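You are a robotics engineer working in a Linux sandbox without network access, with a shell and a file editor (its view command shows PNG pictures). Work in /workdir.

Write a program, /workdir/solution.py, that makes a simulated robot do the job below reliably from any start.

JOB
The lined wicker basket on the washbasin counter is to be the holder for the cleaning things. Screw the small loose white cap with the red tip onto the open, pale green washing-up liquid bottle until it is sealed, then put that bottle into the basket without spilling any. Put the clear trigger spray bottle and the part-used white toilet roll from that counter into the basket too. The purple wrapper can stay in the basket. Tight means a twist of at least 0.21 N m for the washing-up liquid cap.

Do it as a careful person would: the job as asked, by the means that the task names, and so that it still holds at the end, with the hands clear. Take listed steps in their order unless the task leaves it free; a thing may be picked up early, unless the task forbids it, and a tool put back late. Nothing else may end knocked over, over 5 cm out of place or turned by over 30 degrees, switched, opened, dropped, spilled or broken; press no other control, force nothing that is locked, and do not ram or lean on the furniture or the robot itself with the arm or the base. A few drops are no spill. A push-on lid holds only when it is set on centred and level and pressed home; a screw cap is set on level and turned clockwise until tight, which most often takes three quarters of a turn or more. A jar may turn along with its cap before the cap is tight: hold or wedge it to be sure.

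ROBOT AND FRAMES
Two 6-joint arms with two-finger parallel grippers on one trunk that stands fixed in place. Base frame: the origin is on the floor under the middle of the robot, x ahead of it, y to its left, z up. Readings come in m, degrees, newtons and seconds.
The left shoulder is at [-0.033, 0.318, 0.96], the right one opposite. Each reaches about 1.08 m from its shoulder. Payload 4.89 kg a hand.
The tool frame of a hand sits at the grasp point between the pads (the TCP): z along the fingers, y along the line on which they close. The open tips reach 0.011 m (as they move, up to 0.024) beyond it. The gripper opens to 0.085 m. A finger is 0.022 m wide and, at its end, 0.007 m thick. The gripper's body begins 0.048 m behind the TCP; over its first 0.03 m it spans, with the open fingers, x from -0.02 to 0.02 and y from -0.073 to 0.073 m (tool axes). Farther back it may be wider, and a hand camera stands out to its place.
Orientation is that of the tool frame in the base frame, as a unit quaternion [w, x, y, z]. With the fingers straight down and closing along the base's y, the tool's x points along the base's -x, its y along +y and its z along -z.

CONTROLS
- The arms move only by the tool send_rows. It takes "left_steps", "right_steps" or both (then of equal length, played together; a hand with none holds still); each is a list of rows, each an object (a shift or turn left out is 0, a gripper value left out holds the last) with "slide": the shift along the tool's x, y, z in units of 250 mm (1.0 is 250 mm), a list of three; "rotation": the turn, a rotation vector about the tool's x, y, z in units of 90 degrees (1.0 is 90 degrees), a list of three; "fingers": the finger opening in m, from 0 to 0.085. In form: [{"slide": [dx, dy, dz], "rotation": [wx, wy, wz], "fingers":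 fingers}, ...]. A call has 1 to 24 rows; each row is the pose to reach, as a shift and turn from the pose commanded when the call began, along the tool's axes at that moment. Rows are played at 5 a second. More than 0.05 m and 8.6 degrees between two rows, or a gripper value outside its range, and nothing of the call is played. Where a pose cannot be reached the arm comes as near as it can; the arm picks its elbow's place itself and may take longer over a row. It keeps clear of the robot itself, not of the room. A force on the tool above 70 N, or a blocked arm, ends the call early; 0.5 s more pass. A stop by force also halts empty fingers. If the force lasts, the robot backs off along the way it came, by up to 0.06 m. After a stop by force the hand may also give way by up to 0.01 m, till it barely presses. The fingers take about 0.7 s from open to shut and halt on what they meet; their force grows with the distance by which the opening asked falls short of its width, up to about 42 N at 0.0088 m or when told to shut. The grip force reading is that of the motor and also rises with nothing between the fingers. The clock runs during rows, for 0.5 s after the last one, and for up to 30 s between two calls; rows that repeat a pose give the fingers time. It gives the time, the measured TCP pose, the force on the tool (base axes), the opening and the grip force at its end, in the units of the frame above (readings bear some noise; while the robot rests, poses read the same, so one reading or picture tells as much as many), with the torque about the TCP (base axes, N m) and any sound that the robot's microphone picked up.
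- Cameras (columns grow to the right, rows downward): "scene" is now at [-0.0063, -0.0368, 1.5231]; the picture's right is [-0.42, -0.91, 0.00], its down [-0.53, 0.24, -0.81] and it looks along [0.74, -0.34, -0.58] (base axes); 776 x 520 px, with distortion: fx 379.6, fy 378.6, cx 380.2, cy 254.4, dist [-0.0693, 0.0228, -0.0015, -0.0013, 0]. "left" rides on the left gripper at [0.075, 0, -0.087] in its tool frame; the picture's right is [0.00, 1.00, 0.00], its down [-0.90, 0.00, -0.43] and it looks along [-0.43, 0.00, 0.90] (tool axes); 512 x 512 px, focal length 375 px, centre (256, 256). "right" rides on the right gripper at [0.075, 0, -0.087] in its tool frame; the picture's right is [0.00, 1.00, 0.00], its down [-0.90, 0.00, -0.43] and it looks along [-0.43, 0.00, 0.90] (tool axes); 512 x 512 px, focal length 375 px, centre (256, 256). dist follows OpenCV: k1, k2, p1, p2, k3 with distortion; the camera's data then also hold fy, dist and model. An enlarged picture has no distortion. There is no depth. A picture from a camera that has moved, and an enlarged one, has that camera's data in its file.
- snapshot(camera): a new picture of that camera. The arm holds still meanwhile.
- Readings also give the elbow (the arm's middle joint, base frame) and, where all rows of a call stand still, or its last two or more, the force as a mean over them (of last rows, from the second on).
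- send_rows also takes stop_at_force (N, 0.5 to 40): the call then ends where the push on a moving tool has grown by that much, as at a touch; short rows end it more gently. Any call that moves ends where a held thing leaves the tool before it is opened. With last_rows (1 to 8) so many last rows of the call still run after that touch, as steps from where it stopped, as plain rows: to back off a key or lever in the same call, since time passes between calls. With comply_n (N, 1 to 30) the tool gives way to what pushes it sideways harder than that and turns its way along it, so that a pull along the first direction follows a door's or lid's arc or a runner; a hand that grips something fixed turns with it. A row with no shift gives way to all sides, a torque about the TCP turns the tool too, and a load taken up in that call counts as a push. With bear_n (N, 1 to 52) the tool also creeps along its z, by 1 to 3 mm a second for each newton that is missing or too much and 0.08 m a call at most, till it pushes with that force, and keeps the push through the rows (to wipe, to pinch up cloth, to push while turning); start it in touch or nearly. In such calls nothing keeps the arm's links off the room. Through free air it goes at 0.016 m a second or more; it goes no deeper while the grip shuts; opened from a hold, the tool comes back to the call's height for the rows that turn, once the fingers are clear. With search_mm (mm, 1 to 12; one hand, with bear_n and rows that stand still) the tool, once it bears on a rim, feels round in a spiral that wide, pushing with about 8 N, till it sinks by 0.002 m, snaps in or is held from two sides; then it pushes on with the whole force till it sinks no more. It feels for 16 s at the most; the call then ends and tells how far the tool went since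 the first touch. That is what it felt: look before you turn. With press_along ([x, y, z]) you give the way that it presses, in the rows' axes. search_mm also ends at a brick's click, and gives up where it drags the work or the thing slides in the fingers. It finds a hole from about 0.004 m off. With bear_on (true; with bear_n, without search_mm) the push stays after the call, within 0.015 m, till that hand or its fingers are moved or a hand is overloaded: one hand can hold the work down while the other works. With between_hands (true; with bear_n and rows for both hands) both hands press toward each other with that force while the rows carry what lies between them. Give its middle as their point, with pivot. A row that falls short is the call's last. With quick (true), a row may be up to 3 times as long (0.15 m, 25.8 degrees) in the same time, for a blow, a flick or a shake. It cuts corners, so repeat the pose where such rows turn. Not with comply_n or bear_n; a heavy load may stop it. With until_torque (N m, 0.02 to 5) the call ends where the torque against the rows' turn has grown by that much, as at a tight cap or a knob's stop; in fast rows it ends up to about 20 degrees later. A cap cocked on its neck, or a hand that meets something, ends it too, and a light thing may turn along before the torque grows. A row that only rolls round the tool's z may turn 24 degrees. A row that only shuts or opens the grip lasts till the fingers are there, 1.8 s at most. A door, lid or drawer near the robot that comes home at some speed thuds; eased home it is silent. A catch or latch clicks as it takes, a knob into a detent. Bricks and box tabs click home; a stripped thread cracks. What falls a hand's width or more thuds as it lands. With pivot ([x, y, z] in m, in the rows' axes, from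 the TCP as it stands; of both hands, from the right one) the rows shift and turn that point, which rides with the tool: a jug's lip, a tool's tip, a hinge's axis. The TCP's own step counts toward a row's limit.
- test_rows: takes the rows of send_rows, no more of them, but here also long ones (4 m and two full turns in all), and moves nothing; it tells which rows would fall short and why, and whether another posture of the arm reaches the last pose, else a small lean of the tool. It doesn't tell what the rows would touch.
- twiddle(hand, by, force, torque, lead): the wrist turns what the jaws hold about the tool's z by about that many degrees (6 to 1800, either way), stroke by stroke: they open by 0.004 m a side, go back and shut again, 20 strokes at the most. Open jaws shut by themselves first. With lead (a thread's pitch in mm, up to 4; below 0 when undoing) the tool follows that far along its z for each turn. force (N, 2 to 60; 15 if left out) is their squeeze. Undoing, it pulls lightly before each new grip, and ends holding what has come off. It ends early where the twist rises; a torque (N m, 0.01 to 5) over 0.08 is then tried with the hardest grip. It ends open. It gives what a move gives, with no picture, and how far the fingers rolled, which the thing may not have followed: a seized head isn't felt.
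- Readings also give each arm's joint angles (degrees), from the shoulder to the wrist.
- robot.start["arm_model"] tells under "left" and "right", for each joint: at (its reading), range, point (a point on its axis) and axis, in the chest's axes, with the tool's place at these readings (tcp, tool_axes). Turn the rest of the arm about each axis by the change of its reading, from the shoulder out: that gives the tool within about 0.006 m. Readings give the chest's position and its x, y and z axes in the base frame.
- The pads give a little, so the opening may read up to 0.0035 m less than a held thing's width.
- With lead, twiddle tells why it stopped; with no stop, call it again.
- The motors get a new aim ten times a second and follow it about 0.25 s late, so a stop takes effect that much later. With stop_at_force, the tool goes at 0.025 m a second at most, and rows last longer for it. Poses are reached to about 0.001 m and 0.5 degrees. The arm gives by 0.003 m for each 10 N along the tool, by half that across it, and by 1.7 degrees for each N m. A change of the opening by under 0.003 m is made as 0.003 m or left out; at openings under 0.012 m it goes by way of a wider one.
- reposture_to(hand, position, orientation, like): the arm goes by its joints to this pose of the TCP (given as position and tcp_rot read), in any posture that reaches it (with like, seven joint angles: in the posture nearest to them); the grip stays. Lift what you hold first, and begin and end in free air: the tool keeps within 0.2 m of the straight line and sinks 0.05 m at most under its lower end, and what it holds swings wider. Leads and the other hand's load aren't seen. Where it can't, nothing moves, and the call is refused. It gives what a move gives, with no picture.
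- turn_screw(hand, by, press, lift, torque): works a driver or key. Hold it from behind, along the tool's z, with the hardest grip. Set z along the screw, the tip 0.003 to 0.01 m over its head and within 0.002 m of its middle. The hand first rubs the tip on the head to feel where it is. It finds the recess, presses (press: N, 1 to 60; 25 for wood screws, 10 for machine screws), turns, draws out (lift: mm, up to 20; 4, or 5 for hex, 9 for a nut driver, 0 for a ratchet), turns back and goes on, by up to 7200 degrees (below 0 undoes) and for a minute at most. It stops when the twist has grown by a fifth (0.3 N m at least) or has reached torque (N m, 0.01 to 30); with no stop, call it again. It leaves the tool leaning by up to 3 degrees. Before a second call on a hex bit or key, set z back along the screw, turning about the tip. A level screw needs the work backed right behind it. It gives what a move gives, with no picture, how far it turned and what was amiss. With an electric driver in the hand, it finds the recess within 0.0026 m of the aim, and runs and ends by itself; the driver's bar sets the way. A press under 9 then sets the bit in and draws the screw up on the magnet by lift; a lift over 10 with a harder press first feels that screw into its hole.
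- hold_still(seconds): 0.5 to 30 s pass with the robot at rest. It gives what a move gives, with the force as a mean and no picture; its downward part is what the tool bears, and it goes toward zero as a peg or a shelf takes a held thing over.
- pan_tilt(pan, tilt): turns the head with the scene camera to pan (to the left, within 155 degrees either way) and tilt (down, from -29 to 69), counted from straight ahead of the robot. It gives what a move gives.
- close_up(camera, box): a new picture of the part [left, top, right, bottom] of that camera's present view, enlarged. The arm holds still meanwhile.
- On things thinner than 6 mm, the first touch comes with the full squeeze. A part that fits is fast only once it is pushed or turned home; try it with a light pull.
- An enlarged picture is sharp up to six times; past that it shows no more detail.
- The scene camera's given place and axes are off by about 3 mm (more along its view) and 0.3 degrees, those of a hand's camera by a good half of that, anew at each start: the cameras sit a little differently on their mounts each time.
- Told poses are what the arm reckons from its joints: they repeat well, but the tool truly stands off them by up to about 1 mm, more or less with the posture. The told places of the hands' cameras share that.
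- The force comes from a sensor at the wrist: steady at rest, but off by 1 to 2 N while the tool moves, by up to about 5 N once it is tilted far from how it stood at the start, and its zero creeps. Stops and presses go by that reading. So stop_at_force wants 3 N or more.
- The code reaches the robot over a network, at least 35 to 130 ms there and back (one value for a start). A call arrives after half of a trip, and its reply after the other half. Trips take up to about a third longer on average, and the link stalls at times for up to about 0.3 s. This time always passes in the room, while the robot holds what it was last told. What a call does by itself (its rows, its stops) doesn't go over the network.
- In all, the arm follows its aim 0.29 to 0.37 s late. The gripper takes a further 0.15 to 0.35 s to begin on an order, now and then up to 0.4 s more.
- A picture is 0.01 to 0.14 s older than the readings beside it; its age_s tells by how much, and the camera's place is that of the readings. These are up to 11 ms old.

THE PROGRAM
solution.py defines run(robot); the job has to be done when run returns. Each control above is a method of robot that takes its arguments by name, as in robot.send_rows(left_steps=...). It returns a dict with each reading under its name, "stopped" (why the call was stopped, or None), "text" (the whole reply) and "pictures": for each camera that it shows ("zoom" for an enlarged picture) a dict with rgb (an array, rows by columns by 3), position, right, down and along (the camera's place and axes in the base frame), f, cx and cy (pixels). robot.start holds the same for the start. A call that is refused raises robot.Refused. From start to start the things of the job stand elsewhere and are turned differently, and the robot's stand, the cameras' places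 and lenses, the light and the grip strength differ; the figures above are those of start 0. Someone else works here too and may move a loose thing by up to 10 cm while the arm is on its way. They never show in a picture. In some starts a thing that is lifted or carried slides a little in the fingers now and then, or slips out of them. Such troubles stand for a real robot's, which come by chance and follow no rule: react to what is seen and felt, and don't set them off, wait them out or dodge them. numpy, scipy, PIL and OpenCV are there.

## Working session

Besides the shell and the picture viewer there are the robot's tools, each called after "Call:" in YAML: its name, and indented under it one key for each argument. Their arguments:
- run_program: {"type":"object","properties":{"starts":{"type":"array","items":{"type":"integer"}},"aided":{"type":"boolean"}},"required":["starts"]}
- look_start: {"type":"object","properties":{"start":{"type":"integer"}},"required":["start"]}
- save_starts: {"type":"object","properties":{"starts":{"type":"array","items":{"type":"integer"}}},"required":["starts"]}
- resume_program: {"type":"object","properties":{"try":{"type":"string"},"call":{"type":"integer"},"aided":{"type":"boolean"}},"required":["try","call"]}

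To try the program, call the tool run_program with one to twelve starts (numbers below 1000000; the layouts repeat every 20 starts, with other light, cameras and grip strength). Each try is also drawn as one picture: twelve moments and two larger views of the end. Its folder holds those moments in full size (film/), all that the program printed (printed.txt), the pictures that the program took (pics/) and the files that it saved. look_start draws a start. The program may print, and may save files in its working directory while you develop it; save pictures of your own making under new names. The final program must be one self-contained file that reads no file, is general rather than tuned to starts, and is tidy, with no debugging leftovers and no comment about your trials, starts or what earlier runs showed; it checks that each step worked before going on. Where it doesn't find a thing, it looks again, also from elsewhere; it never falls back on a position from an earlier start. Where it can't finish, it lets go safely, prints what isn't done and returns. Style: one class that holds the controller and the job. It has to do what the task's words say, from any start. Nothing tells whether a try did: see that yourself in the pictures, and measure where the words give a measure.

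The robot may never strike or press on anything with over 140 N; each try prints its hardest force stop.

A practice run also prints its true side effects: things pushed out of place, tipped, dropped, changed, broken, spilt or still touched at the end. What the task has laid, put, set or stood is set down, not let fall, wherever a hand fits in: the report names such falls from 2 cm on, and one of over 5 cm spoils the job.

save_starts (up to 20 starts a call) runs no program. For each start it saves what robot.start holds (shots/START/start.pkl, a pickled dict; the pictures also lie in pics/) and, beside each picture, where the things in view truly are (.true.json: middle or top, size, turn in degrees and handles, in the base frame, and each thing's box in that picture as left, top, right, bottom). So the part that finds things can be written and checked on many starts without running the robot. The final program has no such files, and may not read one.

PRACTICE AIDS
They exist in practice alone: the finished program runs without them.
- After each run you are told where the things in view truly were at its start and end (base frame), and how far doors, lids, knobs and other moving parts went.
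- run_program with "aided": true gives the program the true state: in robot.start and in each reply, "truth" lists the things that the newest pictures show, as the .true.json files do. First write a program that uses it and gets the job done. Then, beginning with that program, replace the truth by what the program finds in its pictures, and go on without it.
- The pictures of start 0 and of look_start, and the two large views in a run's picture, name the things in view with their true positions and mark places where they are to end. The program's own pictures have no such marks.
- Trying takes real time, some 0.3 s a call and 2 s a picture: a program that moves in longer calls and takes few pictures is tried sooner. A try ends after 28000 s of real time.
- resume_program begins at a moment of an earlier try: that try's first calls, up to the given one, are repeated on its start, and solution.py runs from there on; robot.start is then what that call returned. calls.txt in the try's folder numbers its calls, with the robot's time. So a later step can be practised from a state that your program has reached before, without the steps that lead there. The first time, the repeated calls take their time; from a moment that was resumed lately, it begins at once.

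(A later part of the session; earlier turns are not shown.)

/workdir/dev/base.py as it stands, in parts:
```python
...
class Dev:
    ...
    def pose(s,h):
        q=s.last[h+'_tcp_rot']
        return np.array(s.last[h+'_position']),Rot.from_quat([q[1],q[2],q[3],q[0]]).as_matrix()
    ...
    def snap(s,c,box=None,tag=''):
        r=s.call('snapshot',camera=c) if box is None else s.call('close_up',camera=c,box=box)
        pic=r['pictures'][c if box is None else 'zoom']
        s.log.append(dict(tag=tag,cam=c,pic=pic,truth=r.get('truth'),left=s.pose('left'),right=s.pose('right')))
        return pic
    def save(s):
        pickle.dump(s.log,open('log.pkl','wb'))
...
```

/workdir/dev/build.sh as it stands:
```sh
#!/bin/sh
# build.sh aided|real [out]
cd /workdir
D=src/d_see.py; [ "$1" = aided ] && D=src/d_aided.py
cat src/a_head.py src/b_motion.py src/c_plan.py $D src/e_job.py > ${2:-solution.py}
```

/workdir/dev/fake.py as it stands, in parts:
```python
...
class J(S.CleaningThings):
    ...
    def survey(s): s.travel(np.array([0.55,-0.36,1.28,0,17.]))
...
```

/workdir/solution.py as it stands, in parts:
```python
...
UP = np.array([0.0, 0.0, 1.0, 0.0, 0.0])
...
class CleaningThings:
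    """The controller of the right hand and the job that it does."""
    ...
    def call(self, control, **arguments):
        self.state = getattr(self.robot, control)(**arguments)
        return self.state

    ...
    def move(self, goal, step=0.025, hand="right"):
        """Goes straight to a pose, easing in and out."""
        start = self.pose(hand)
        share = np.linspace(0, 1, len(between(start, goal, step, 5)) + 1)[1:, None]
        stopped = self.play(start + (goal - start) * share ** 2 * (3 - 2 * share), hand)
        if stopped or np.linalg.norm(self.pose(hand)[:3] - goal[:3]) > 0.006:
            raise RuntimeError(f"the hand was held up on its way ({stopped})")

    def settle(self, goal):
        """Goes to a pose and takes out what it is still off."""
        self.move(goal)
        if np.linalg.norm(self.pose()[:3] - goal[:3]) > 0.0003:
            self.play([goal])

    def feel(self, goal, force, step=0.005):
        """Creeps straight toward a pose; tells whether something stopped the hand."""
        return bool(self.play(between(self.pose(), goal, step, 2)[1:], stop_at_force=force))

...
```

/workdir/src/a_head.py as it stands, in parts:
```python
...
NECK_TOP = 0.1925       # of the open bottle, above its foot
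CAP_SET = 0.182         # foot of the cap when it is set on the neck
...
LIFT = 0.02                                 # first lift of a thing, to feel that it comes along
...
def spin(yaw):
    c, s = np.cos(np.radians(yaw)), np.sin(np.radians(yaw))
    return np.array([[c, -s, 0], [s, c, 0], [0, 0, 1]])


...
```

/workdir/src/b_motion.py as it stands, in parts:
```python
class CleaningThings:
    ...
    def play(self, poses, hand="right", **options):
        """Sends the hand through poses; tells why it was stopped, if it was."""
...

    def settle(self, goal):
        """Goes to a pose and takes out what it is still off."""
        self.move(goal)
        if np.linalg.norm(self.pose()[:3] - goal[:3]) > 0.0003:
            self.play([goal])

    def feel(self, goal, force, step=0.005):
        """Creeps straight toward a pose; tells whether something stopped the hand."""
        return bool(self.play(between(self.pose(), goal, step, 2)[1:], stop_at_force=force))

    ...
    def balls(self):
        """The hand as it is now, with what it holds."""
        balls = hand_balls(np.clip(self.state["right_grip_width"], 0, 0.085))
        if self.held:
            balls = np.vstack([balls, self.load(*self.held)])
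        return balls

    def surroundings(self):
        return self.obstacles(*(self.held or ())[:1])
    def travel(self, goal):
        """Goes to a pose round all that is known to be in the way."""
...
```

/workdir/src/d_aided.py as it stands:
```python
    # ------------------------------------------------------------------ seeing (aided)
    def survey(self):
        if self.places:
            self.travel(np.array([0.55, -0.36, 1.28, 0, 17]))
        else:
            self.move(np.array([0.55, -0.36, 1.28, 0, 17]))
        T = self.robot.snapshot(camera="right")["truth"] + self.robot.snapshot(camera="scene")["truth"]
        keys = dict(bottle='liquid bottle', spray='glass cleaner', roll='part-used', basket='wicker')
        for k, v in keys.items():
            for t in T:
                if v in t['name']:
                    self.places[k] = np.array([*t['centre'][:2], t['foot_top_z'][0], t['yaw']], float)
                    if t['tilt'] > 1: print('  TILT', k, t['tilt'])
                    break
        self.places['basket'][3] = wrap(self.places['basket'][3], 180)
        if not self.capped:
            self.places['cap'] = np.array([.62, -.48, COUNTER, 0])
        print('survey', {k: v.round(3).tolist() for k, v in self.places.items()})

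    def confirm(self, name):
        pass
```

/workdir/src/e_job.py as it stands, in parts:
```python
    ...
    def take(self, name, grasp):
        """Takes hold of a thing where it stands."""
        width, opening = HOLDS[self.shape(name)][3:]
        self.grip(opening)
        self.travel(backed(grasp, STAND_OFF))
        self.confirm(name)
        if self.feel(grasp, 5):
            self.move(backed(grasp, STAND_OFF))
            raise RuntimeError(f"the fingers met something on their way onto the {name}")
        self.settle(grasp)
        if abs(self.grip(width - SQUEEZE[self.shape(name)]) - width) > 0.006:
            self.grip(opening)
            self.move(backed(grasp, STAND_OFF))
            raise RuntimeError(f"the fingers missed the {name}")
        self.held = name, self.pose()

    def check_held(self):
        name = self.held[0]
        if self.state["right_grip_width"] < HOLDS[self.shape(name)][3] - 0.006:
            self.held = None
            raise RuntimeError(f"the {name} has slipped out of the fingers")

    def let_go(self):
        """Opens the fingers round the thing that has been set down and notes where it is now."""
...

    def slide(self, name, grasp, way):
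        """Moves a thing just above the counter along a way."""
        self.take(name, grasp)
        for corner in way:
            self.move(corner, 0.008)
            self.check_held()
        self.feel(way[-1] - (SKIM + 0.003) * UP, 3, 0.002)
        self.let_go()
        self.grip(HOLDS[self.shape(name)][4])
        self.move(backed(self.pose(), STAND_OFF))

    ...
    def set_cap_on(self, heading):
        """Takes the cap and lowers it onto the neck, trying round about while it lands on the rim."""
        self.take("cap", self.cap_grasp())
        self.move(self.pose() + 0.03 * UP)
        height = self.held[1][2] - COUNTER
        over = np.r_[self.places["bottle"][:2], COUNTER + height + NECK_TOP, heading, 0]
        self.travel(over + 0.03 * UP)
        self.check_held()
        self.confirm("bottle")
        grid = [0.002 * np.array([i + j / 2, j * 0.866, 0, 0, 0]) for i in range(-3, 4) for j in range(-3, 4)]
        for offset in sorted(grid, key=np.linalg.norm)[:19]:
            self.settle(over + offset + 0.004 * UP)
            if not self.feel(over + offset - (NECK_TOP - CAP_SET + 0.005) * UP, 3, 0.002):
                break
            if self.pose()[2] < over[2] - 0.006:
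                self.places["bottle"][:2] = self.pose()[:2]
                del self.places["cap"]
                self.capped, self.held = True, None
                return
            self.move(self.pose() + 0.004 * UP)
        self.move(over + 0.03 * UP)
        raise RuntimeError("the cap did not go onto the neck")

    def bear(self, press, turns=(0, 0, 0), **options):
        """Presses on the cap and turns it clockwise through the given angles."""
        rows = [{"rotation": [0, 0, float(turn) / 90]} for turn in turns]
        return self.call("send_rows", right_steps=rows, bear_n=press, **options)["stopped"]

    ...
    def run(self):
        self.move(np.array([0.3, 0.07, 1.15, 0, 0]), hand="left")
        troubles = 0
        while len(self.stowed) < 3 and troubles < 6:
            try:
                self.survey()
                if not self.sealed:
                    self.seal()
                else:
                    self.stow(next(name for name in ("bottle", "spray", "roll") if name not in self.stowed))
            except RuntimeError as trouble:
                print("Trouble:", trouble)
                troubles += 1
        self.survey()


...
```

Call:
run_program:
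  starts: [0,6]
  aided: true

```text
start 0: the program ran to its end; ended at 235 s after 144 calls; force stops 0; side effects: dish soap/cap on the floor; picture: runs/015_start0/film.png
truly, at the start (base frame, m): washing-up liquid bottle middle [0.817, -0.377, 0.944], turned -130.0 degrees; lined wicker basket middle [0.707, -0.226, 0.948], turned -180.0 degrees; glass cleaner spray middle [0.769, -0.48, 0.978], turned 5.0 degrees; part-used toilet roll middle [0.667, -0.372, 0.896], turned -179.0 degrees; red spray trigger middle [0.729, -0.484, 1.068], turned to -0.0 degrees (shut 0.0, open 22.0); dark teal towel middle [0.494, 0.342, 1.288], its own corners [[0.611, 0.316, 0.894], [0.387, 0.371, 0.885], [0.361, 0.341, 1.284], [0.593, 0.293, 1.274]], 7% lying open
truly, at the end (base frame, m): washing-up liquid bottle middle [0.817, -0.377, 0.944], turned -130.0 degrees; lined wicker basket middle [0.707, -0.226, 0.948], turned -180.0 degrees; glass cleaner spray middle [0.769, -0.48, 0.978], turned 5.0 degrees; part-used toilet roll middle [0.667, -0.372, 0.896], turned -179.0 degrees; red spray trigger middle [0.729, -0.484, 1.068], turned to -0.0 degrees (shut 0.0, open 22.0); dark teal towel middle [0.494, 0.342, 1.288], its own corners [[0.611, 0.316, 0.894], [0.387, 0.371, 0.885], [0.361, 0.341, 1.284], [0.593, 0.293, 1.274]], 7% lying open; purple toilet roll pack middle [0.707, -0.228, 0.928]
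truly, parts that move: red spray trigger turns from 0 (shut) to 22 (open) degrees: -0 at the start, -0 to -0 on the way, -0 at the end; hot tap knob turns from 0 (shut) to 90 (open) degrees: 0 at the start, 0 to 0 on the way, 0 at the end; hand soap pump slides from 0 (shut) to 12 (open) mm: -0 at the start, -0 to -0 on the way, -0 at the end; blue tap lever turns from 0 (shut) to 90 (open) degrees: 0 at the start, 0 to 0 on the way, 0 at the end
survey {'bottle': [0.817, -0.377, 0.848, -130.0], 'spray': [0.769, -0.48, 0.848, 5.0], 'roll': [0.667, -0.372, 0.848, -179.0], 'basket': [0.707, -0.226, 0.848, 0.0], 'cap': [0.62, -0.48, 0.848, 0.0]}
  arc (np.int64(50), np.int64(-40))
Trouble: the cap did not go onto the neck
survey {'bottle': [0.817, -0.377, 0.848, -130.0], 'spray': [0.769, -0.48, 0.848, 5.0], 'roll': [0.667, -0.372, 0.848, -179.0], 'basket': [0.707, -0.226, 0.848, 0.0], 'cap': [0.62, -0.48, 0.848, 0.0]}
  arc (np.int64(50), np.int64(-40))
Trouble: the fingers missed the cap
survey {'bottle': [0.817, -0.377, 0.848, -130.0], 'spray': [0.769, -0.48, 0.848, 5.0], 'roll': [0.667, -0.372, 0.848, -179.0], 'basket': [0.707, -0.226, 0.848, 0.0], 'cap': [0.62, -0.48, 0.848, 0.0]}
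  arc (np.int64(50), np.int64(-40))
Trouble: the fingers missed the cap
survey {'bottle': [0.817, -0.377, 0.848, -130.0], 'spray': [0.769, -0.48, 0.848, 5.0], 'roll': [0.667, -0.372, 0.848, -179.0], 'basket': [0.707, -0.226, 0.848, 0.0], 'cap': [0.62, -0.48, 0.848, 0.0]}
  arc (np.int64(50), np.int64(-40))
Trouble: the fingers missed the cap
survey {'bottle': [0.817, -0.377, 0.848, -130.0], 'spray': [0.769, -0.48, 0.848, 5.0], 'roll': [0.667, -0.372, 0.848, -179.0], 'basket': [0.707, -0.226, 0.848, 0.0], 'cap': [0.62, -0.48, 0.848, 0.0]}
  arc (np.int64(50), np.int64(-40))
Trouble: the fingers missed the cap
survey {'bottle': [0.817, -0.377, 0.848, -130.0], 'spray': [0.769, -0.48, 0.848, 5.0], 'roll': [0.667, -0.372, 0.848, -179.0], 'basket': [0.707, -0.226, 0.848, 0.0], 'cap': [0.62, -0.48, 0.848, 0.0]}
  arc (np.int64(50), np.int64(-40))
Trouble: the fingers missed the cap
survey {'bottle': [0.817, -0.377, 0.848, -130.0], 'spray': [0.769, -0.48, 0.848, 5.0], 'roll': [0.667, -0.372, 0.848, -179.0], 'basket': [0.707, -0.226, 0.848, 0.0], 'cap': [0.62, -0.48, 0.848, 0.0]}

start 6: the program ran to its end; ended at 312 s after 189 calls; force stops 0; side effects: dish soap/cap on the floor; picture: runs/015_start6/film.png
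truly, at the start (base frame, m): washing-up liquid bottle middle [0.862, -0.453, 0.944], turned 92.0 degrees; lined wicker basket middle [0.722, -0.206, 0.948], turned -13.0 degrees; glass cleaner spray middle [0.758, -0.443, 0.978], turned -166.0 degrees; part-used toilet roll middle [0.624, -0.398, 0.896], turned 116.0 degrees; dark teal towel middle [0.494, 0.342, 1.288], its own corners [[0.611, 0.316, 0.894], [0.387, 0.371, 0.885], [0.362, 0.341, 1.284], [0.593, 0.292, 1.274]], 7% lying open
truly, at the end (base frame, m): washing-up liquid bottle middle [0.824, -0.374, 0.944], turned 92.0 degrees; lined wicker basket middle [0.722, -0.206, 0.948], turned -13.0 degrees; glass cleaner spray middle [0.734, -0.448, 0.978], turned -166.0 degrees; part-used toilet roll middle [0.624, -0.398, 0.896], turned 116.0 degrees; red spray trigger middle [0.772, -0.438, 1.068], turned to -0.0 degrees (shut 0.0, open 22.0); dark teal towel middle [0.494, 0.342, 1.288], its own corners [[0.611, 0.316, 0.894], [0.387, 0.371, 0.885], [0.362, 0.341, 1.284], [0.593, 0.292, 1.274]], 7% lying open; purple toilet roll pack middle [0.724, -0.2, 0.923]
truly, parts that move: red spray trigger turns from 0 (shut) to 22 (open) degrees: -0 at the start, -0 to -0 on the way, -0 at the end; blue tap lever turns from 0 (shut) to 90 (open) degrees: 0 at the start, 0 to 0 on the way, 0 at the end; hot tap knob turns from 0 (shut) to 90 (open) degrees: 0 at the start, 0 to 0 on the way, 0 at the end; hand soap pump slides from 0 (shut) to 12 (open) mm: -0 at the start, -0 to -0 on the way, -0 at the end
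survey {'bottle': [0.862, -0.453, 0.848, 92.0], 'spray': [0.758, -0.443, 0.848, -166.0], 'roll': [0.624, -0.398, 0.848, 116.0], 'basket': [0.722, -0.206, 0.848, -13.0], 'cap': [0.62, -0.48, 0.848, 0.0]}
  arc None
survey {'bottle': [0.862, -0.453, 0.848, 92.0], 'roll': [0.624, -0.398, 0.848, 116.0], 'basket': [0.722, -0.206, 0.848, -13.0], 'cap': [0.62, -0.48, 0.848, 0.0], 'spray': [0.734, -0.448, 0.848, -166.0]}
  arc None
survey {'bottle': [0.824, -0.374, 0.848, 92.0], 'roll': [0.624, -0.398, 0.848, 116.0], 'basket': [0.722, -0.206, 0.848, -13.0], 'cap': [0.62, -0.48, 0.848, 0.0], 'spray': [0.734, -0.448, 0.848, -166.0]}
  arc (np.int64(50), np.int64(-20))
Trouble: the cap did not go onto the neck
survey {'bottle': [0.824, -0.374, 0.848, 92.0], 'roll': [0.624, -0.398, 0.848, 116.0], 'basket': [0.722, -0.206, 0.848, -13.0], 'cap': [0.62, -0.48, 0.848, 0.0], 'spray': [0.734, -0.448, 0.848, -166.0]}
  arc (np.int64(50), np.int64(-20))
Trouble: the fingers missed the cap
survey {'bottle': [0.824, -0.374, 0.848, 92.0], 'roll': [0.624, -0.398, 0.848, 116.0], 'basket': [0.722, -0.206, 0.848, -13.0], 'cap': [0.62, -0.48, 0.848, 0.0], 'spray': [0.734, -0.448, 0.848, -166.0]}
  arc (np.int64(50), np.int64(-20))
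Trouble: the fingers missed the cap
survey {'bottle': [0.824, -0.374, 0.848, 92.0], 'roll': [0.624, -0.398, 0.848, 116.0], 'basket': [0.722, -0.206, 0.848, -13.0], 'cap': [0.62, -0.48, 0.848, 0.0], 'spray': [0.734, -0.448, 0.848, -166.0]}
  arc (np.int64(50), np.int64(-20))
Trouble: the fingers missed the cap
survey {'bottle': [0.824, -0.374, 0.848, 92.0], 'roll': [0.624, -0.398, 0.848, 116.0], 'basket': [0.722, -0.206, 0.848, -13.0], 'cap': [0.62, -0.48, 0.848, 0.0], 'spray': [0.734, -0.448, 0.848, -166.0]}
  arc (np.int64(50), np.int64(-20))
Trouble: the fingers missed the cap
survey {'bottle': [0.824, -0.374, 0.848, 92.0], 'roll': [0.624, -0.398, 0.848, 116.0], 'basket': [0.722, -0.206, 0.848, -13.0], 'cap': [0.62, -0.48, 0.848, 0.0], 'spray': [0.734, -0.448, 0.848, -166.0]}
  arc (np.int64(50), np.int64(-20))
Trouble: the fingers missed the cap
survey {'bottle': [0.824, -0.374, 0.848, 92.0], 'roll': [0.624, -0.398, 0.848, 116.0], 'basket': [0.722, -0.206, 0.848, -13.0], 'cap': [0.62, -0.48, 0.848, 0.0], 'spray': [0.734, -0.448, 0.848, -166.0]}
```

```bash
cd /workdir && awk '{printf "%s:%s ", $1,$2}' runs/015_start0/calls.txt | cut -c1-1500; ls runs/015_start0 runs/015_start0/film
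```

```text
1:2.8 2:5.1 3:5.2 4:5.3 5:7.1 6:10.9 7:13.8 8:15.0 9:16.1 10:18.3 11:19.7 12:23.4 13:27.0 14:28.3 15:29.3 16:30.9 17:32.1 18:33.3 19:34.2 20:36.0 21:37.1 22:38.3 23:39.3 24:41.0 25:42.2 26:43.4 27:44.3 28:46.0 29:47.1 30:48.3 31:49.3 32:51.0 33:52.1 34:53.3 35:55.0 36:56.1 37:57.3 38:58.3 39:59.9 40:61.1 41:62.2 42:63.2 43:64.8 44:65.9 45:67.1 46:68.1 47:69.6 48:70.8 49:72.0 50:73.6 51:74.8 52:76.0 53:77.0 54:78.6 55:79.8 56:80.9 57:81.9 58:83.6 59:84.8 60:85.9 61:86.9 62:88.6 63:89.8 64:91.0 65:92.0 66:93.6 67:94.8 68:96.0 69:97.0 70:98.7 71:99.9 72:101.0 73:102.0 74:103.7 75:104.9 76:106.0 77:107.0 78:108.6 79:109.7 80:110.9 81:112.5 82:113.7 83:114.9 84:115.8 85:117.5 86:118.7 87:120.0 88:124.7 89:124.7 90:124.8 91:126.4 92:131.8 93:134.5 94:135.7 95:136.7 96:138.2 97:140.0 98:141.4 99:146.8 100:146.9 101:147.0 102:148.1 103:153.5 104:156.5 105:157.7 106:158.6 107:160.4 108:162.0 109:163.3 110:168.7 111:168.8 112:168.9 113:170.1 114:175.5 115:178.5 116:179.6 117:181.9 118:183.5 119:184.8 120:190.2 121:190.3 122:190.4 123:191.6 124:197.0 125:199.9 126:201.1 127:202.1 128:203.7 129:205.2 130:206.8 131:212.2 132:212.3 133:212.4 134:213.5 135:218.9 136:221.7 137:222.9 138:223.8 139:226.1 140:227.8 141:229.4 142:234.8 143:234.9 144:235.0 
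runs/015_start0:
calls.txt
film
film.png
pics
printed.txt
solution.py

runs/015_start0/film:
00_0s.png
01_11s.png
02_36s.png
03_55s.png
04_74s.png
05_97s.png
06_116s.png
07_140s.png
08_169s.png
09_190s.png
10_212s.png
11_235s.png
```

View /workdir/runs/015_start0/film.png

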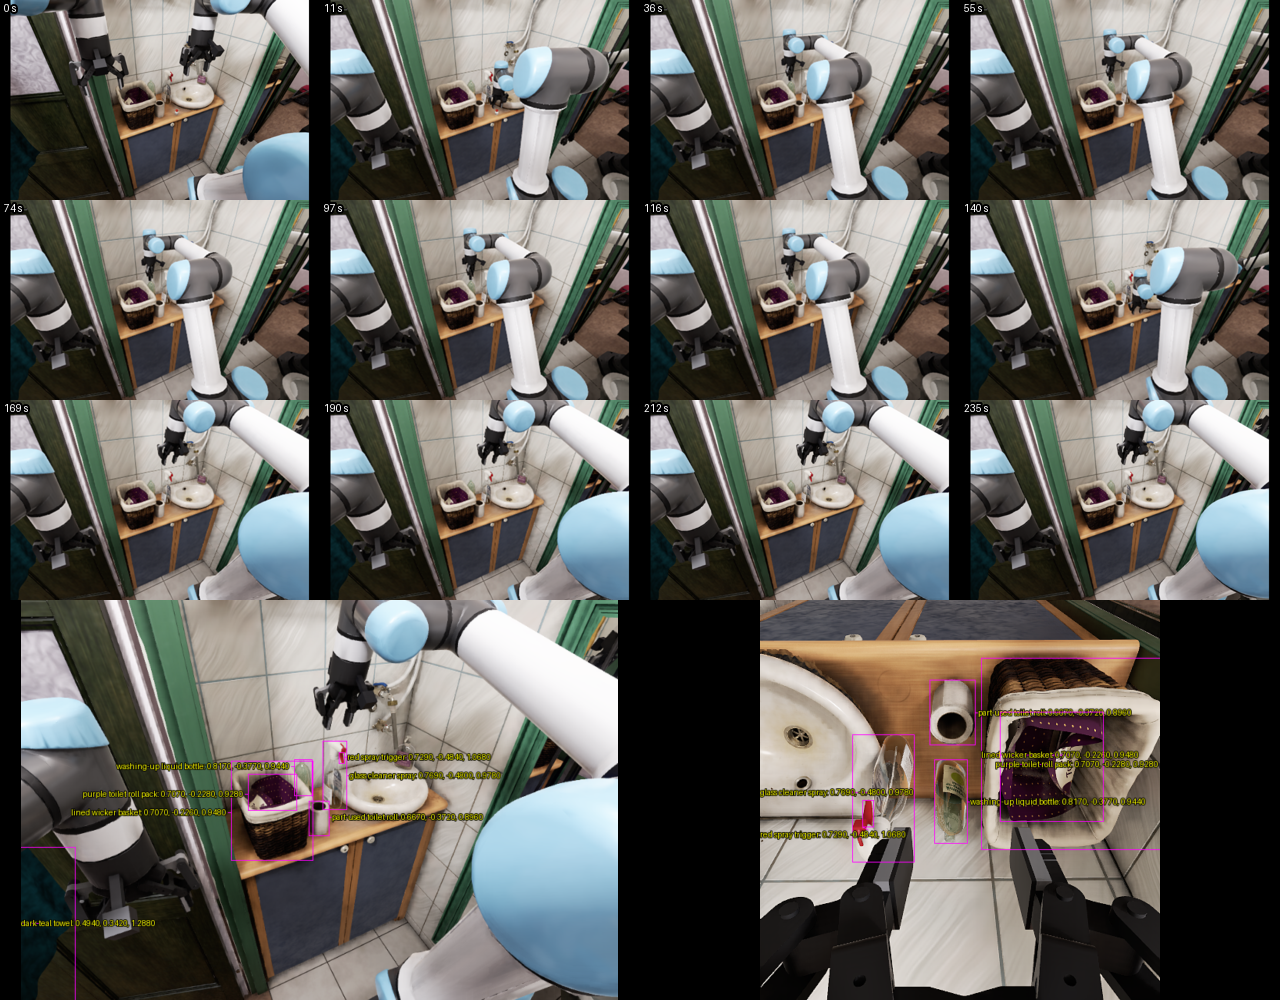

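```bash
cd /workdir && cat dev/base.py > solution.py && cat >> solution.py <<'E'
def run(robot):
    np.set_printoptions(precision=4,suppress=True)
    d=Dev(robot)
    p,R=d.pose('right'); print(p)
    pic=d.snap('right'); d.snap('right',[156,200,356,400]); print([t for t in d.log[-1]['truth'] if 'washing' in t['name']])
    r=d.last=robot.send_rows(right_steps=[dict(slide=[0,0,.002*i/.25]) for i in range(1,11)],stop_at_force=3)
    print(d.pose('right')[0],r['stopped'],r['right_ft_force'])
    d.snap('right',[156,200,356,400]); print([t for t in d.log[-1]['truth'] if 'washing' in t['name']])
    d.save()
E
```

```text
(no output)
```

Call:
resume_program:
  try: "runs/015_start0"
  call: 15
  aided: true

```text
start 0: the program ran to its end; ended at 32 s after 4 calls; force stops 0; side effects: dish soap/cap is still touched; picture: runs/016_start0/film.png
truly, at the start (base frame, m): washing-up liquid bottle middle [0.817, -0.377, 0.944], turned -130.0 degrees; lined wicker basket middle [0.707, -0.226, 0.948], turned -180.0 degrees; glass cleaner spray middle [0.769, -0.48, 0.978], turned 5.0 degrees; part-used toilet roll middle [0.667, -0.372, 0.896], turned -179.0 degrees; red spray trigger middle [0.729, -0.484, 1.068], turned to -0.0 degrees (shut 0.0, open 22.0); dark teal towel middle [0.494, 0.342, 1.288], its own corners [[0.611, 0.316, 0.894], [0.387, 0.371, 0.885], [0.361, 0.341, 1.284], [0.593, 0.293, 1.274]], 7% lying open
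truly, at the end (base frame, m): washing-up liquid bottle middle [0.817, -0.376, 0.944], turned -130.0 degrees; lined wicker basket middle [0.707, -0.226, 0.948], turned -180.0 degrees; glass cleaner spray middle [0.769, -0.48, 0.978], turned 5.0 degrees; part-used toilet roll middle [0.667, -0.372, 0.896], turned -179.0 degrees; washing-up liquid cap middle [0.817, -0.376, 1.05], turned -120.0 degrees; purple toilet roll pack middle [0.707, -0.228, 0.928]; dark teal towel middle [0.494, 0.342, 1.288], its own corners [[0.611, 0.316, 0.894], [0.387, 0.371, 0.885], [0.361, 0.341, 1.284], [0.593, 0.293, 1.274]], 7% lying open; blue tap lever middle [0.849, -0.704, 1.248], turned to 0.0 degrees (shut 0.0, open 90.0)
truly, parts that move: red spray trigger turns from 0 (shut) to 22 (open) degrees: -0 at the start, -0 to -0 on the way, -0 at the end; hot tap knob turns from 0 (shut) to 90 (open) degrees: 0 at the start, 0 to 0 on the way, 0 at the end; blue tap lever turns from 0 (shut) to 90 (open) degrees: 0 at the start, 0 to 0 on the way, 0 at the end
[ 0.817  -0.3765  1.0708]
[{'name': 'washing-up liquid bottle', 'centre': [0.817, -0.377, 0.944], 'size': [0.07, 0.045, 0.192], 'yaw': -130.0, 'tilt': 0, 'foot_top_z': [0.848, 1.04]}, {'name': 'washing-up liquid cap', 'centre': [0.817, -0.377, 1.064], 'size': [0.025, 0.025, 0.039], 'yaw': -120.0, 'tilt': 0, 'foot_top_z': [1.044, 1.083]}]
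[ 0.8172 -0.3762  1.057 ] stopped in row 10 (right hand): the force on the tool changed by as much as was asked; the commanded pose now lies on the row's line, as far along as the tool got [-0.4, 0.8, 0.4]
[{'name': 'washing-up liquid bottle', 'centre': [0.817, -0.376, 0.944], 'size': [0.07, 0.045, 0.192], 'yaw': -130.0, 'tilt': 0, 'foot_top_z': [0.848, 1.04]}, {'name': 'washing-up liquid cap', 'centre': [0.817, -0.376, 1.05], 'size': [0.025, 0.025, 0.039], 'yaw': -120.0, 'tilt': 0, 'foot_top_z': [1.031, 1.07]}]
```

```bash
cd /workdir && dev/build.sh aided && cat >> solution.py <<'E'
def run(robot):
    np.set_printoptions(precision=1,suppress=True)
    j=CleaningThings(robot)
    c=np.array([.817,-.377,1.0705,50,0])
    for off in [(0,0),(0,-.7),(0,-1.4),(0,.7),(0,1.4),(0,2.1),(.7,.5),(1.4,.5),(-.7,.5),(-1.4,.5),(-2.1,.5),(0,0)]:
        g=c+np.r_[np.array(off)/1000,0,0,0]
        j.settle(g); a=j.pose()
        hit=j.feel(g-.009*UP,3,.002); b=j.pose()
        T=robot.close_up(camera='right',box=[156,200,356,400])['truth']
        print(off,(a-c)*[1000,1000,1000,1,1],hit,(b-c)*[1000,1000,1000,1,1],j.state['right_ft_force'],[t['centre'][:2] for t in T if 'washing' in t['name']])
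        j.move(j.pose()+.006*UP)
E
```

```text
(no output)
```

Call:
resume_program:
  try: "runs/015_start0"
  call: 15
  aided: true

```text
start 0: the program ran to its end; ended at 89 s after 59 calls; force stops 0; side effects: dish soap/cap is still touched; picture: runs/017_start0/film.png
truly, at the start (base frame, m): washing-up liquid bottle middle [0.817, -0.377, 0.944], turned -130.0 degrees; lined wicker basket middle [0.707, -0.226, 0.948], turned -180.0 degrees; glass cleaner spray middle [0.769, -0.48, 0.978], turned 5.0 degrees; part-used toilet roll middle [0.667, -0.372, 0.896], turned -179.0 degrees; red spray trigger middle [0.729, -0.484, 1.068], turned to -0.0 degrees (shut 0.0, open 22.0); dark teal towel middle [0.494, 0.342, 1.288], its own corners [[0.611, 0.316, 0.894], [0.387, 0.371, 0.885], [0.361, 0.341, 1.284], [0.593, 0.293, 1.274]], 7% lying open
truly, at the end (base frame, m): washing-up liquid bottle middle [0.817, -0.377, 0.944], turned -130.0 degrees; lined wicker basket middle [0.707, -0.226, 0.948], turned -180.0 degrees; glass cleaner spray middle [0.769, -0.48, 0.978], turned 5.0 degrees; part-used toilet roll middle [0.667, -0.372, 0.896], turned -179.0 degrees; washing-up liquid cap middle [0.817, -0.377, 1.061], turned -120.0 degrees; purple toilet roll pack middle [0.707, -0.228, 0.928]; dark teal towel middle [0.494, 0.342, 1.288], its own corners [[0.611, 0.316, 0.894], [0.387, 0.371, 0.885], [0.361, 0.341, 1.284], [0.593, 0.293, 1.274]], 7% lying open
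truly, parts that move: red spray trigger turns from 0 (shut) to 22 (open) degrees: -0 at the start, -0 to -0 on the way, -0 at the end
(0, 0) [ 0.1  0.3  0.2  0.4 -0.3] False [-0.6 -0.2 -9.4 -0.1 -0.1] [-0.6, -1.0, -0.1] [[0.817, -0.377], [0.816, -0.377]]
(0, -0.7) [ 0.5 -0.8  0.4 -0.1 -0.3] False [-0.4 -0.9 -9.6 -0.1  0.4] [0.3, 1.1, 0.1] [[0.817, -0.377], [0.816, -0.378]]
(0, -1.4) [ 0.1 -1.8 -0.1 -0.2  0.1] True [ 0.2 -1.5 -4.1  0.1  0. ] [0.2, 0.3, 0.6] [[0.817, -0.377], [0.817, -0.379]]
(0, 0.7) [0.3 1.5 0.1 0.1 0. ] True [ 0.1  0.5 -3.9  0.1  0. ] [-0.7, 0.1, -0.8] [[0.817, -0.377], [0.817, -0.376]]
(0, 1.4) [-0.1  0.7 -0.6  0.1  0. ] True [ 0.4  1.5 -3.9  0.1  0. ] [0.3, -0.8, 0.2] [[0.817, -0.377], [0.817, -0.375]]
(0, 2.1) [ 0.4  1.6 -0.6 -0.4 -0.6] True [-0.6  2.3 -4.1 -0.5  0.2] [-0.1, 0.3, 0.6] [[0.817, -0.377], [0.816, -0.375]]
(0.7, 0.5) [0.7 0.8 0.1 0.1 0. ] True [ 0.7  0.7 -3.8  0.1  0. ] [-0.4, 0.1, 0.5] [[0.817, -0.377], [0.817, -0.376]]
(1.4, 0.5) [ 1.6  0.9 -0.6 -0.3  0.4] True [ 1.5  0.4 -4.  -0.2  0.2] [0.0, 0.1, -0.4] [[0.817, -0.377], [0.818, -0.377]]
(-0.7, 0.5) [-0.9  0.4 -0.1 -0.2 -0.2] False [-0.5  0.3 -8.5 -0.2 -0.2] [-0.3, 1.1, 0.4] [[0.817, -0.377], [0.816, -0.377]]
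(-1.4, 0.5) [-1.7  0.3  0.3 -0.2 -0.3] False [-1.1  0.4 -9.3  0.3  0.3] [-0.5, 0.4, -0.2] [[0.817, -0.377], [0.816, -0.377]]
(-2.1, 0.5) [-2.3  0.6 -0.2 -0.2 -0.3] True [-1.8  1.  -4.4 -0.2  0.3] [0.2, -0.6, -1.2] [[0.817, -0.377], [0.815, -0.376]]
(0, 0) [ 0.3  0.2 -0.4 -0.2  0.3] False [ 0.3  0.  -8.5  0.3 -0.2] [0.0, -0.4, 0.4] [[0.817, -0.377], [0.817, -0.377]]
```

```bash
cd /workdir && dev/build.sh aided && cat >> solution.py <<'E'
def run(robot):
    np.set_printoptions(precision=1,suppress=True)
    j=CleaningThings(robot)
    c=np.array([.8163,-.3772,1.0705,50,0]); K=[1000,1000,1000,1,1]
    for i in range(5):
        for dz in (-.01,.01):
            j.call('send_rows',right_steps=[dict(slide=[0,0,dz/.25])]); print('rep',(j.pose()-c)*K,end=' ')
        j.call('send_rows',right_steps=[{}]); print('still',(j.pose()-c)*K)
    for r,a in [(1.8,0),(1.8,90),(1.8,180),(1.8,270),(3,45),(3,135),(3,225),(4.5,315),(4.5,100),(7,200)]:
        g=c+np.r_[r/1000*np.cos(np.radians(a)),r/1000*np.sin(np.radians(a)),0,0,0]
        j.move(g)
        s=j.call('hold_still',seconds=.6); F0,M0=np.array(s['right_ft_force']),np.array(s['right_moment'])
        hit=j.feel(g-.009*UP,3,.002)
        if hit:
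            j.call('send_rows',right_steps=[dict(slide=[0,0,.003/.25])]*4); s=j.state
            F,M=np.array(s['right_ft_force'])-F0,np.array(s['right_moment'])-M0
            M=M-np.cross([0,0,-.026],F); cop=np.array([-M[1],M[0]])/F[2]*1000
            b=(j.pose()-c)*K
            T=robot.close_up(camera='right',box=[156,200,356,400])['truth']
            print(r,a,b,F,'cop',cop,'dir %.0f want %.0f'%(np.degrees(np.arctan2(cop[1],cop[0]))%360,np.degrees(np.arctan2(-b[1],-b[0]))%360),[t['centre'][:2] for t in T if 'washing' in t['name']])
        else: print(r,a,'in')
        j.move(np.r_[j.pose()[:2],c[2:]])
E
```

```text
(no output)
```

Call:
resume_program:
  try: "runs/015_start0"
  call: 15
  aided: true

```text
start 0: the program ran to its end; ended at 110 s after 73 calls; force stops 0; side effects: dish soap/cap is still touched; picture: runs/018_start0/film.png
truly, at the start (base frame, m): washing-up liquid bottle middle [0.817, -0.377, 0.944], turned -130.0 degrees; lined wicker basket middle [0.707, -0.226, 0.948], turned -180.0 degrees; glass cleaner spray middle [0.769, -0.48, 0.978], turned 5.0 degrees; part-used toilet roll middle [0.667, -0.372, 0.896], turned -179.0 degrees; red spray trigger middle [0.729, -0.484, 1.068], turned to -0.0 degrees (shut 0.0, open 22.0); dark teal towel middle [0.494, 0.342, 1.288], its own corners [[0.611, 0.316, 0.894], [0.387, 0.371, 0.885], [0.361, 0.341, 1.284], [0.593, 0.293, 1.274]], 7% lying open
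truly, at the end (base frame, m): washing-up liquid bottle middle [0.817, -0.377, 0.944], turned -130.0 degrees; lined wicker basket middle [0.707, -0.226, 0.948], turned -180.0 degrees; glass cleaner spray middle [0.769, -0.48, 0.978], turned 5.0 degrees; part-used toilet roll middle [0.667, -0.372, 0.896], turned -179.0 degrees; washing-up liquid cap middle [0.809, -0.379, 1.06], turned -120.0 degrees; purple toilet roll pack middle [0.707, -0.228, 0.928]; dark teal towel middle [0.494, 0.342, 1.288], its own corners [[0.611, 0.316, 0.894], [0.387, 0.371, 0.885], [0.361, 0.341, 1.284], [0.593, 0.293, 1.274]], 7% lying open
truly, parts that move: red spray trigger turns from 0 (shut) to 22 (open) degrees: -0 at the start, -0 to -0 on the way, -0 at the end
rep [ 0.5  0.5 10.3 -0.1  0.3] rep [ 0.4  0.5  1.3 -0.1  0.3] still [ 0.5  0.5  1.4 -0.1  0.3]
rep [ 0.4  0.6 10.2 -0.1  0.3] rep [ 0.8  0.4  0.4 -0.1  0.3] still [ 0.9  0.5  0.5 -0.1  0.3]
rep [ 0.8  0.5 10.6 -0.1  0.3] rep [ 0.8  0.7  0.4 -0.1  0.3] still [ 0.9  0.7  0.5 -0.1  0.3]
rep [ 0.6  0.6 10.8 -0.1  0.3] rep [ 0.8  0.7  0.6 -0.1  0.3] still [ 0.8  0.6  0.7 -0.1  0.3]
rep [ 0.7  0.7 10.5 -0.1  0.3] rep [ 1.1  0.8  1.  -0.1  0.3] still [ 1.2  0.8  1.1 -0.1  0.3]
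1.8 0 [ 2.1  0.  -4.1 -0.1 -0. ] [-0.1 -0.6  5.3] cop [-1.4 14.3] dir 96 want 180 [[0.817, -0.377], [0.818, -0.377]]
1.8 90 in
1.8 180 [-2.2  0.6 -4.   0.2  0. ] [0.1 0.8 6.6] cop [ 2.6 -7.7] dir 289 want 345 [[0.817, -0.377], [0.814, -0.377]]
1.8 270 [ 0.  -2.1 -4.1  0.2 -0. ] [-1.1 -0.5  5.9] cop [21.8 15.8] dir 36 want 90 [[0.817, -0.377], [0.816, -0.379]]
3 45 [ 2.3  1.8 -4.   0.2  0.3] [-0.2 -0.2  5.6] cop [-13.4  -2.6] dir 191 want 218 [[0.817, -0.377], [0.818, -0.375]]
3 135 [-2.6  2.4 -4.   0.1  0.2] [0.  0.9 7.1] cop [-14.1 -21.6] dir 237 want 317 [[0.817, -0.377], [0.814, -0.375]]
3 225 [-1.6 -1.8 -4.2  0.1  0.3] [-0.2 -0.7  7.1] cop [ 9.2 19.5] dir 65 want 48 [[0.817, -0.377], [0.814, -0.379]]
4.5 315 [ 2.8 -3.2 -4.1  0.1  0.1] [-0.5 -0.4  4.9] cop [ 0.6 16.4] dir 88 want 131 [[0.817, -0.377], [0.819, -0.38]]
4.5 100 [-0.4  4.1 -4.2  0.1 -0. ] [-0.1  0.6  6.9] cop [ -5.4 -21.1] dir 256 want 276 [[0.817, -0.377], [0.816, -0.373]]
7 200 [-6.7 -2.2 -4.  -0.   0.2] [-1.2 -1.3  5.9] cop [37.5 37.9] dir 45 want 18 [[0.817, -0.377], [0.809, -0.379]]
```

```bash
cd /workdir && python3 - <<'E'
s=open('src/b_motion.py').read()
i=s.index('    def settle('); k=s.index('    def feel(')
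s=s[:i]+s[k:]
open('src/b_motion.py','w').write(s)
s=open('src/e_job.py').read()
s=s.replace("        self.settle(grasp)\n","")
i=s.index('        grid = [0.002'); k=s.index('    def bear(')
s=s[:i]+'''        self.move(over + 0.005 * UP)
        for tap in range(40):
            aim = over + 0.00075 * np.sqrt(tap) * np.r_[spin(137.5 * tap)[:, 0], 0, 0]
            self.play([self.pose() + 0.003 * UP, aim + 0.003 * UP] if tap else [aim + 0.003 * UP])
            if not self.feel(aim - (NECK_TOP - CAP_SET + 0.005) * UP, 3, 0.002):
                break
            if self.pose()[2] < over[2] - 0.006:
                print("  taps", tap + 1, (self.pose() - over)[:3].round(4))  # DEV
                self.places["bottle"][:2] = self.pose()[:2]
                del self.places["cap"]
                self.capped, self.held = True, None
                return
        self.move(self.pose() + 0.03 * UP)
        raise RuntimeError("the cap did not go onto the neck")

'''+s[k:]
s=s.replace('''    def slide(self''','''    def put_back(self):
        """Sets what the hand holds down where it was taken."""
        name, grasp = self.held
        self.check_held()
        self.travel(grasp + LIFT * UP)
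        self.feel(grasp - 0.004 * UP, 3, 0.003)
        self.let_go()

    def slide(self''')
s=s.replace('''            try:
                self.survey()
''','''            try:
                if self.held:
                    self.put_back()
                self.survey()
''')
open('src/e_job.py','w').write(s)
E
dev/build.sh aided
```

```text
(no output)
```

Call:
run_program:
  starts: [0,6]
  aided: true

```text
start 0: the program ran to its end; ended at 232 s after 102 calls; force stops 0; side effects: none; picture: runs/019_start0/film.png
truly, at the start (base frame, m): washing-up liquid bottle middle [0.817, -0.377, 0.944], turned -130.0 degrees; lined wicker basket middle [0.707, -0.226, 0.948], turned -180.0 degrees; glass cleaner spray middle [0.769, -0.48, 0.978], turned 5.0 degrees; part-used toilet roll middle [0.667, -0.372, 0.896], turned -179.0 degrees; red spray trigger middle [0.729, -0.484, 1.068], turned to -0.0 degrees (shut 0.0, open 22.0); dark teal towel middle [0.494, 0.342, 1.288], its own corners [[0.611, 0.316, 0.894], [0.387, 0.371, 0.885], [0.361, 0.341, 1.284], [0.593, 0.293, 1.274]], 7% lying open
truly, at the end (base frame, m): washing-up liquid bottle middle [0.755, -0.185, 0.956], turned 170.0 degrees; lined wicker basket middle [0.707, -0.226, 0.948], turned -180.0 degrees; glass cleaner spray middle [0.744, -0.264, 0.99], turned 8.0 degrees; part-used toilet roll middle [0.657, -0.225, 0.91], turned 122.0 degrees; red spray trigger middle [0.705, -0.27, 1.08], turned to -0.0 degrees (shut 0.0, open 22.0); washing-up liquid cap middle [0.756, -0.183, 1.059], turned -88.0 degrees; dark teal towel middle [0.494, 0.342, 1.288], its own corners [[0.611, 0.316, 0.894], [0.387, 0.371, 0.885], [0.361, 0.341, 1.284], [0.593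, 0.293, 1.274]], 7% lying open
truly, parts that move: red spray trigger turns from 0 (shut) to 22 (open) degrees: -0 at the start, -0 to -0 on the way, -0 at the end; hot tap knob turns from 0 (shut) to 90 (open) degrees: 0 at the start, 0 to 0 on the way, 0 at the end; hand soap pump slides from 0 (shut) to 12 (open) mm: -0 at the start, -0 to -0 on the way, -0 at the end; blue tap lever turns from 0 (shut) to 90 (open) degrees: 0 at the start, 0 to 0 on the way, 0 at the end
24, 0.03] 0.0 41.5
  stroke 179 [  0.816   -0.3748   1.0545 -39.8774   0.245 ] [0.0, -0.04, 0.02] -0.01 41.8
  stroke 269 [  0.8173  -0.3766   1.0538 -39.7709   0.7638] [-0.29, -0.17, 0.04] -0.02 41.2
   twist 0.12 30 [ 0.8175 -0.378   1.0537 41.8335  0.6675] [-0.3, -3.0, 31.2]
   twist 0.14 30 [ 0.8165 -0.378   1.0535 37.4474  0.723 ] [-2.7, -2.3, 29.6]
   twist 0.2 30 [ 0.8164 -0.378   1.0535 33.9344  0.7668] [-2.2, -2.3, 30.4]
   twist 0.23 30 [ 0.8162 -0.3775  1.0535 29.9045  0.8562] [-3.2, -1.8, 29.6]
   twist 0.2 30 [ 0.8169 -0.3762  1.0533 26.1246  1.0047] [-4.3, 0.5, 30.9]
   twist 0.21 30 [ 0.8174 -0.3761  1.0534 22.1456  1.125 ] [0.9, 1.9, 29.1]
   twist 0.3 38 [ 0.8174 -0.3762  1.053  17.9457  1.1673] [-1.4, 1.0, 36.1]
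  stroke 301 [ 0.8174 -0.3762  1.053  17.9457  1.1673] [0.13, -0.16, 0.28] -0.02 42.0
survey {'bottle': [0.818, -0.376, 0.848, -163.0], 'spray': [0.769, -0.48, 0.848, 5.0], 'roll': [0.667, -0.372, 0.848, -179.0], 'basket': [0.707, -0.226, 0.848, 0.0]}
  grasp bottle [ 0.81209754 -0.376       1.05271688  0.         20.        ]
  took 0.0248 41.8 [-1.0, -0.9, -0.4]
  lifted 0.0248 42.0 [-0.5, 0.0, -3.7]
  goal 0.0166 [  0.74937016  -0.18519205   1.0643     -26.81467688  20.28135686]
  down [ 0.00022984 -0.00010795  0.001       0.01306093  0.09700755] [-0.9, -1.2, -0.8] 0.0248
survey {'bottle': [0.755, -0.185, 0.859, 170.0], 'spray': [0.769, -0.48, 0.848, 5.0], 'roll': [0.667, -0.372, 0.848, -179.0], 'basket': [0.707, -0.226, 0.848, 0.0]}
  grasp spray [ 0.76890587 -0.48000824  1.10724953  5.         20.        ]
  took 0.0259 41.8 [-1.1, -0.3, -0.6]
  lifted 0.0259 41.6 [-0.7, -0.8, -3.9]
  goal 0.0143 [ 0.74054338 -0.26056162  1.1184      7.80742408 19.95146922]
  down [ 7.56623967e-04 -2.38382277e-04  1.10000000e-03  7.25315637e-02
  2.41222796e-01] [-0.3, -0.3, -2.1] 0.0259
survey {'bottle': [0.755, -0.185, 0.859, 170.0], 'spray': [0.744, -0.264, 0.859, 8.0], 'roll': [0.667, -0.372, 0.848, -179.0], 'basket': [0.707, -0.226, 0.848, 0.0]}
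  grasp roll [ 0.66604175 -0.37365973  0.94986898 60.         10.        ]
  took 0.064 3.6 [-0.3, 0.2, 1.4]
  lifted 0.064 3.4 [-0.2, 0.4, -1.5]
  goal 0.0059 [ 0.65629072 -0.22580411  0.969      -1.11907942 10.23464625]
  down [-1.90722790e-04  3.04113761e-04  9.00000000e-04  3.41611640e-01
  3.18260760e-01] [-1.4, 0.2, -0.7] 0.064
survey {'bottle': [0.755, -0.185, 0.859, 170.0], 'spray': [0.744, -0.264, 0.859, 8.0], 'roll': [0.657, -0.225, 0.861, 122.0], 'basket': [0.707, -0.226, 0.848, 0.0]}

start 6: the program ran to its end; ended at 281 s after 126 calls; force stops 0; side effects: none; picture: runs/019_start6/film.png
truly, at the start (base frame, m): washing-up liquid bottle middle [0.862, -0.453, 0.944], turned 92.0 degrees; lined wicker basket middle [0.722, -0.206, 0.948], turned -13.0 degrees; glass cleaner spray middle [0.758, -0.443, 0.978], turned -166.0 degrees; part-used toilet roll middle [0.624, -0.398, 0.896], turned 116.0 degrees; dark teal towel middle [0.494, 0.342, 1.288], its own corners [[0.611, 0.316, 0.894], [0.387, 0.371, 0.885], [0.362, 0.341, 1.284], [0.593, 0.292, 1.274]], 7% lying open
truly, at the end (base frame, m): washing-up liquid bottle middle [0.776, -0.179, 0.955], turned 167.0 degrees; lined wicker basket middle [0.722, -0.206, 0.948], turned -13.0 degrees; glass cleaner spray middle [0.758, -0.251, 0.99], turned 166.0 degrees; part-used toilet roll middle [0.673, -0.191, 0.91], turned 101.0 degrees; red spray trigger middle [0.796, -0.262, 1.08], turned to -0.0 degrees (shut 0.0, open 22.0); dark teal towel middle [0.494, 0.342, 1.288], its own corners [[0.611, 0.316, 0.894], [0.387, 0.371, 0.885], [0.362, 0.341, 1.284], [0.593, 0.292, 1.274]], 7% lying open; washing-up liquid cap middle [0.776, -0.179, 1.058], turned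 -5.0 degrees
truly, parts that move: red spray trigger turns from 0 (shut) to 22 (open) degrees: -0 at the start, -0 to -0 on the way, -0 at the end; blue tap lever turns from 0 (shut) to 90 (open) degrees: 0 at the start, 0 to 0 on the way, 0 at the end; hot tap knob turns from 0 (shut) to 90 (open) degrees: 0 at the start, 0 to 0 on the way, 0 at the end; hand soap pump slides from 0 (shut) to 12 (open) mm: -0 at the start, -0 to -0 on the way, -0 at the end
-0.48, 0.848, 0.0], 'spray': [0.736, -0.451, 0.848, -166.0]}
  arc (np.int64(50), np.int64(-20))
  taps 1 [-0.0003 -0.0002 -0.0101]
  stroke 69 [  0.8249  -0.3761   1.0552 -19.3397   0.6032] [-0.1, 0.09, 0.02] 0.02 43.3
  stroke 140 [  0.8242  -0.3742   1.0543 -20.3946   0.0609] [0.01, 0.18, 0.03] 0.0 43.5
  stroke 209 [ 8.24800e-01 -3.74300e-01  1.05390e+00 -1.95843e+01  1.95000e-02] [-0.08, 0.1, 0.03] 0.0 44.3
   twist 0.13 30 [ 0.8254 -0.3749  1.0535 -0.9176  0.2328] [-4.0, -0.1, 30.5]
   twist 0.21 30 [ 0.8255 -0.3747  1.0534 -5.0452  0.3636] [-0.9, 0.0, 29.1]
   twist 0.25 30 [ 0.8255 -0.3747  1.0534 -8.6059  0.3859] [-1.1, -0.3, 29.1]
   twist 0.32 30 [  0.8255  -0.3747   1.0533 -12.7455   0.4052] [-1.1, -0.4, 28.8]
  stroke 272 [  0.8255  -0.3747   1.0533 -12.7455   0.4052] [0.0, 0.18, 0.32] 0.0 43.6
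survey {'bottle': [0.826, -0.374, 0.848, 80.0], 'roll': [0.624, -0.398, 0.848, 116.0], 'basket': [0.722, -0.206, 0.848, -13.0], 'spray': [0.736, -0.451, 0.848, -166.0]}
  grasp bottle [  0.82147845  -0.37020597   1.05271688 -40.          20.        ]
  took 0.0248 43.8 [0.2, -1.2, 0.3]
  lifted 0.0248 43.5 [0.2, -1.1, -3.0]
  goal 0.0183 [ 0.77265469 -0.18305839  1.0636     47.11599641 19.96097105]
  down [-0.00035469  0.00015839  0.0003     -0.09092729 -0.14596036] [0.2, 0.3, -1.6] 0.0248
survey {'bottle': [0.776, -0.18, 0.859, 167.0], 'roll': [0.624, -0.398, 0.848, 116.0], 'basket': [0.722, -0.206, 0.848, -13.0], 'spray': [0.736, -0.451, 0.848, -166.0]}
  grasp spray [ 0.72814595 -0.45295824  1.10724953 14.         20.        ]
  took 0.026 44.3 [0.0, -0.4, 0.4]
  lifted 0.026 43.7 [-0.3, -0.4, -3.3]
  goal 0.0142 [  0.75078025  -0.24744482   1.1175     -12.84637324  19.99283874]
  down [ 4.19748670e-04  3.44823553e-04  8.00000000e-04 -4.10560583e-01
 -7.02824459e-02] [-0.4, -0.8, -0.9] 0.026
survey {'bottle': [0.776, -0.179, 0.859, 167.0], 'roll': [0.624, -0.398, 0.848, 116.0], 'basket': [0.722, -0.206, 0.848, -13.0], 'spray': [0.758, -0.251, 0.859, 166.0]}
  grasp roll [ 0.62208351 -0.398       0.94986898  0.         10.        ]
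  took 0.064 3.9 [0.8, -0.8, 1.8]
  lifted 0.064 3.4 [0.0, 0.0, -0.8]
  goal 0.0062 [  0.67238207  -0.19464743   0.9688     -12.90527509   9.75564751]
  down [ 0.00081793  0.00034743  0.0003     -0.09881927  0.26384237] [-0.5, 0.0, -0.1] 0.064
  TILT roll 4
survey {'bottle': [0.776, -0.179, 0.859, 167.0], 'roll': [0.673, -0.191, 0.859, 101.0], 'basket': [0.722, -0.206, 0.848, -13.0], 'spray': [0.758, -0.251, 0.859, 166.0]}
```

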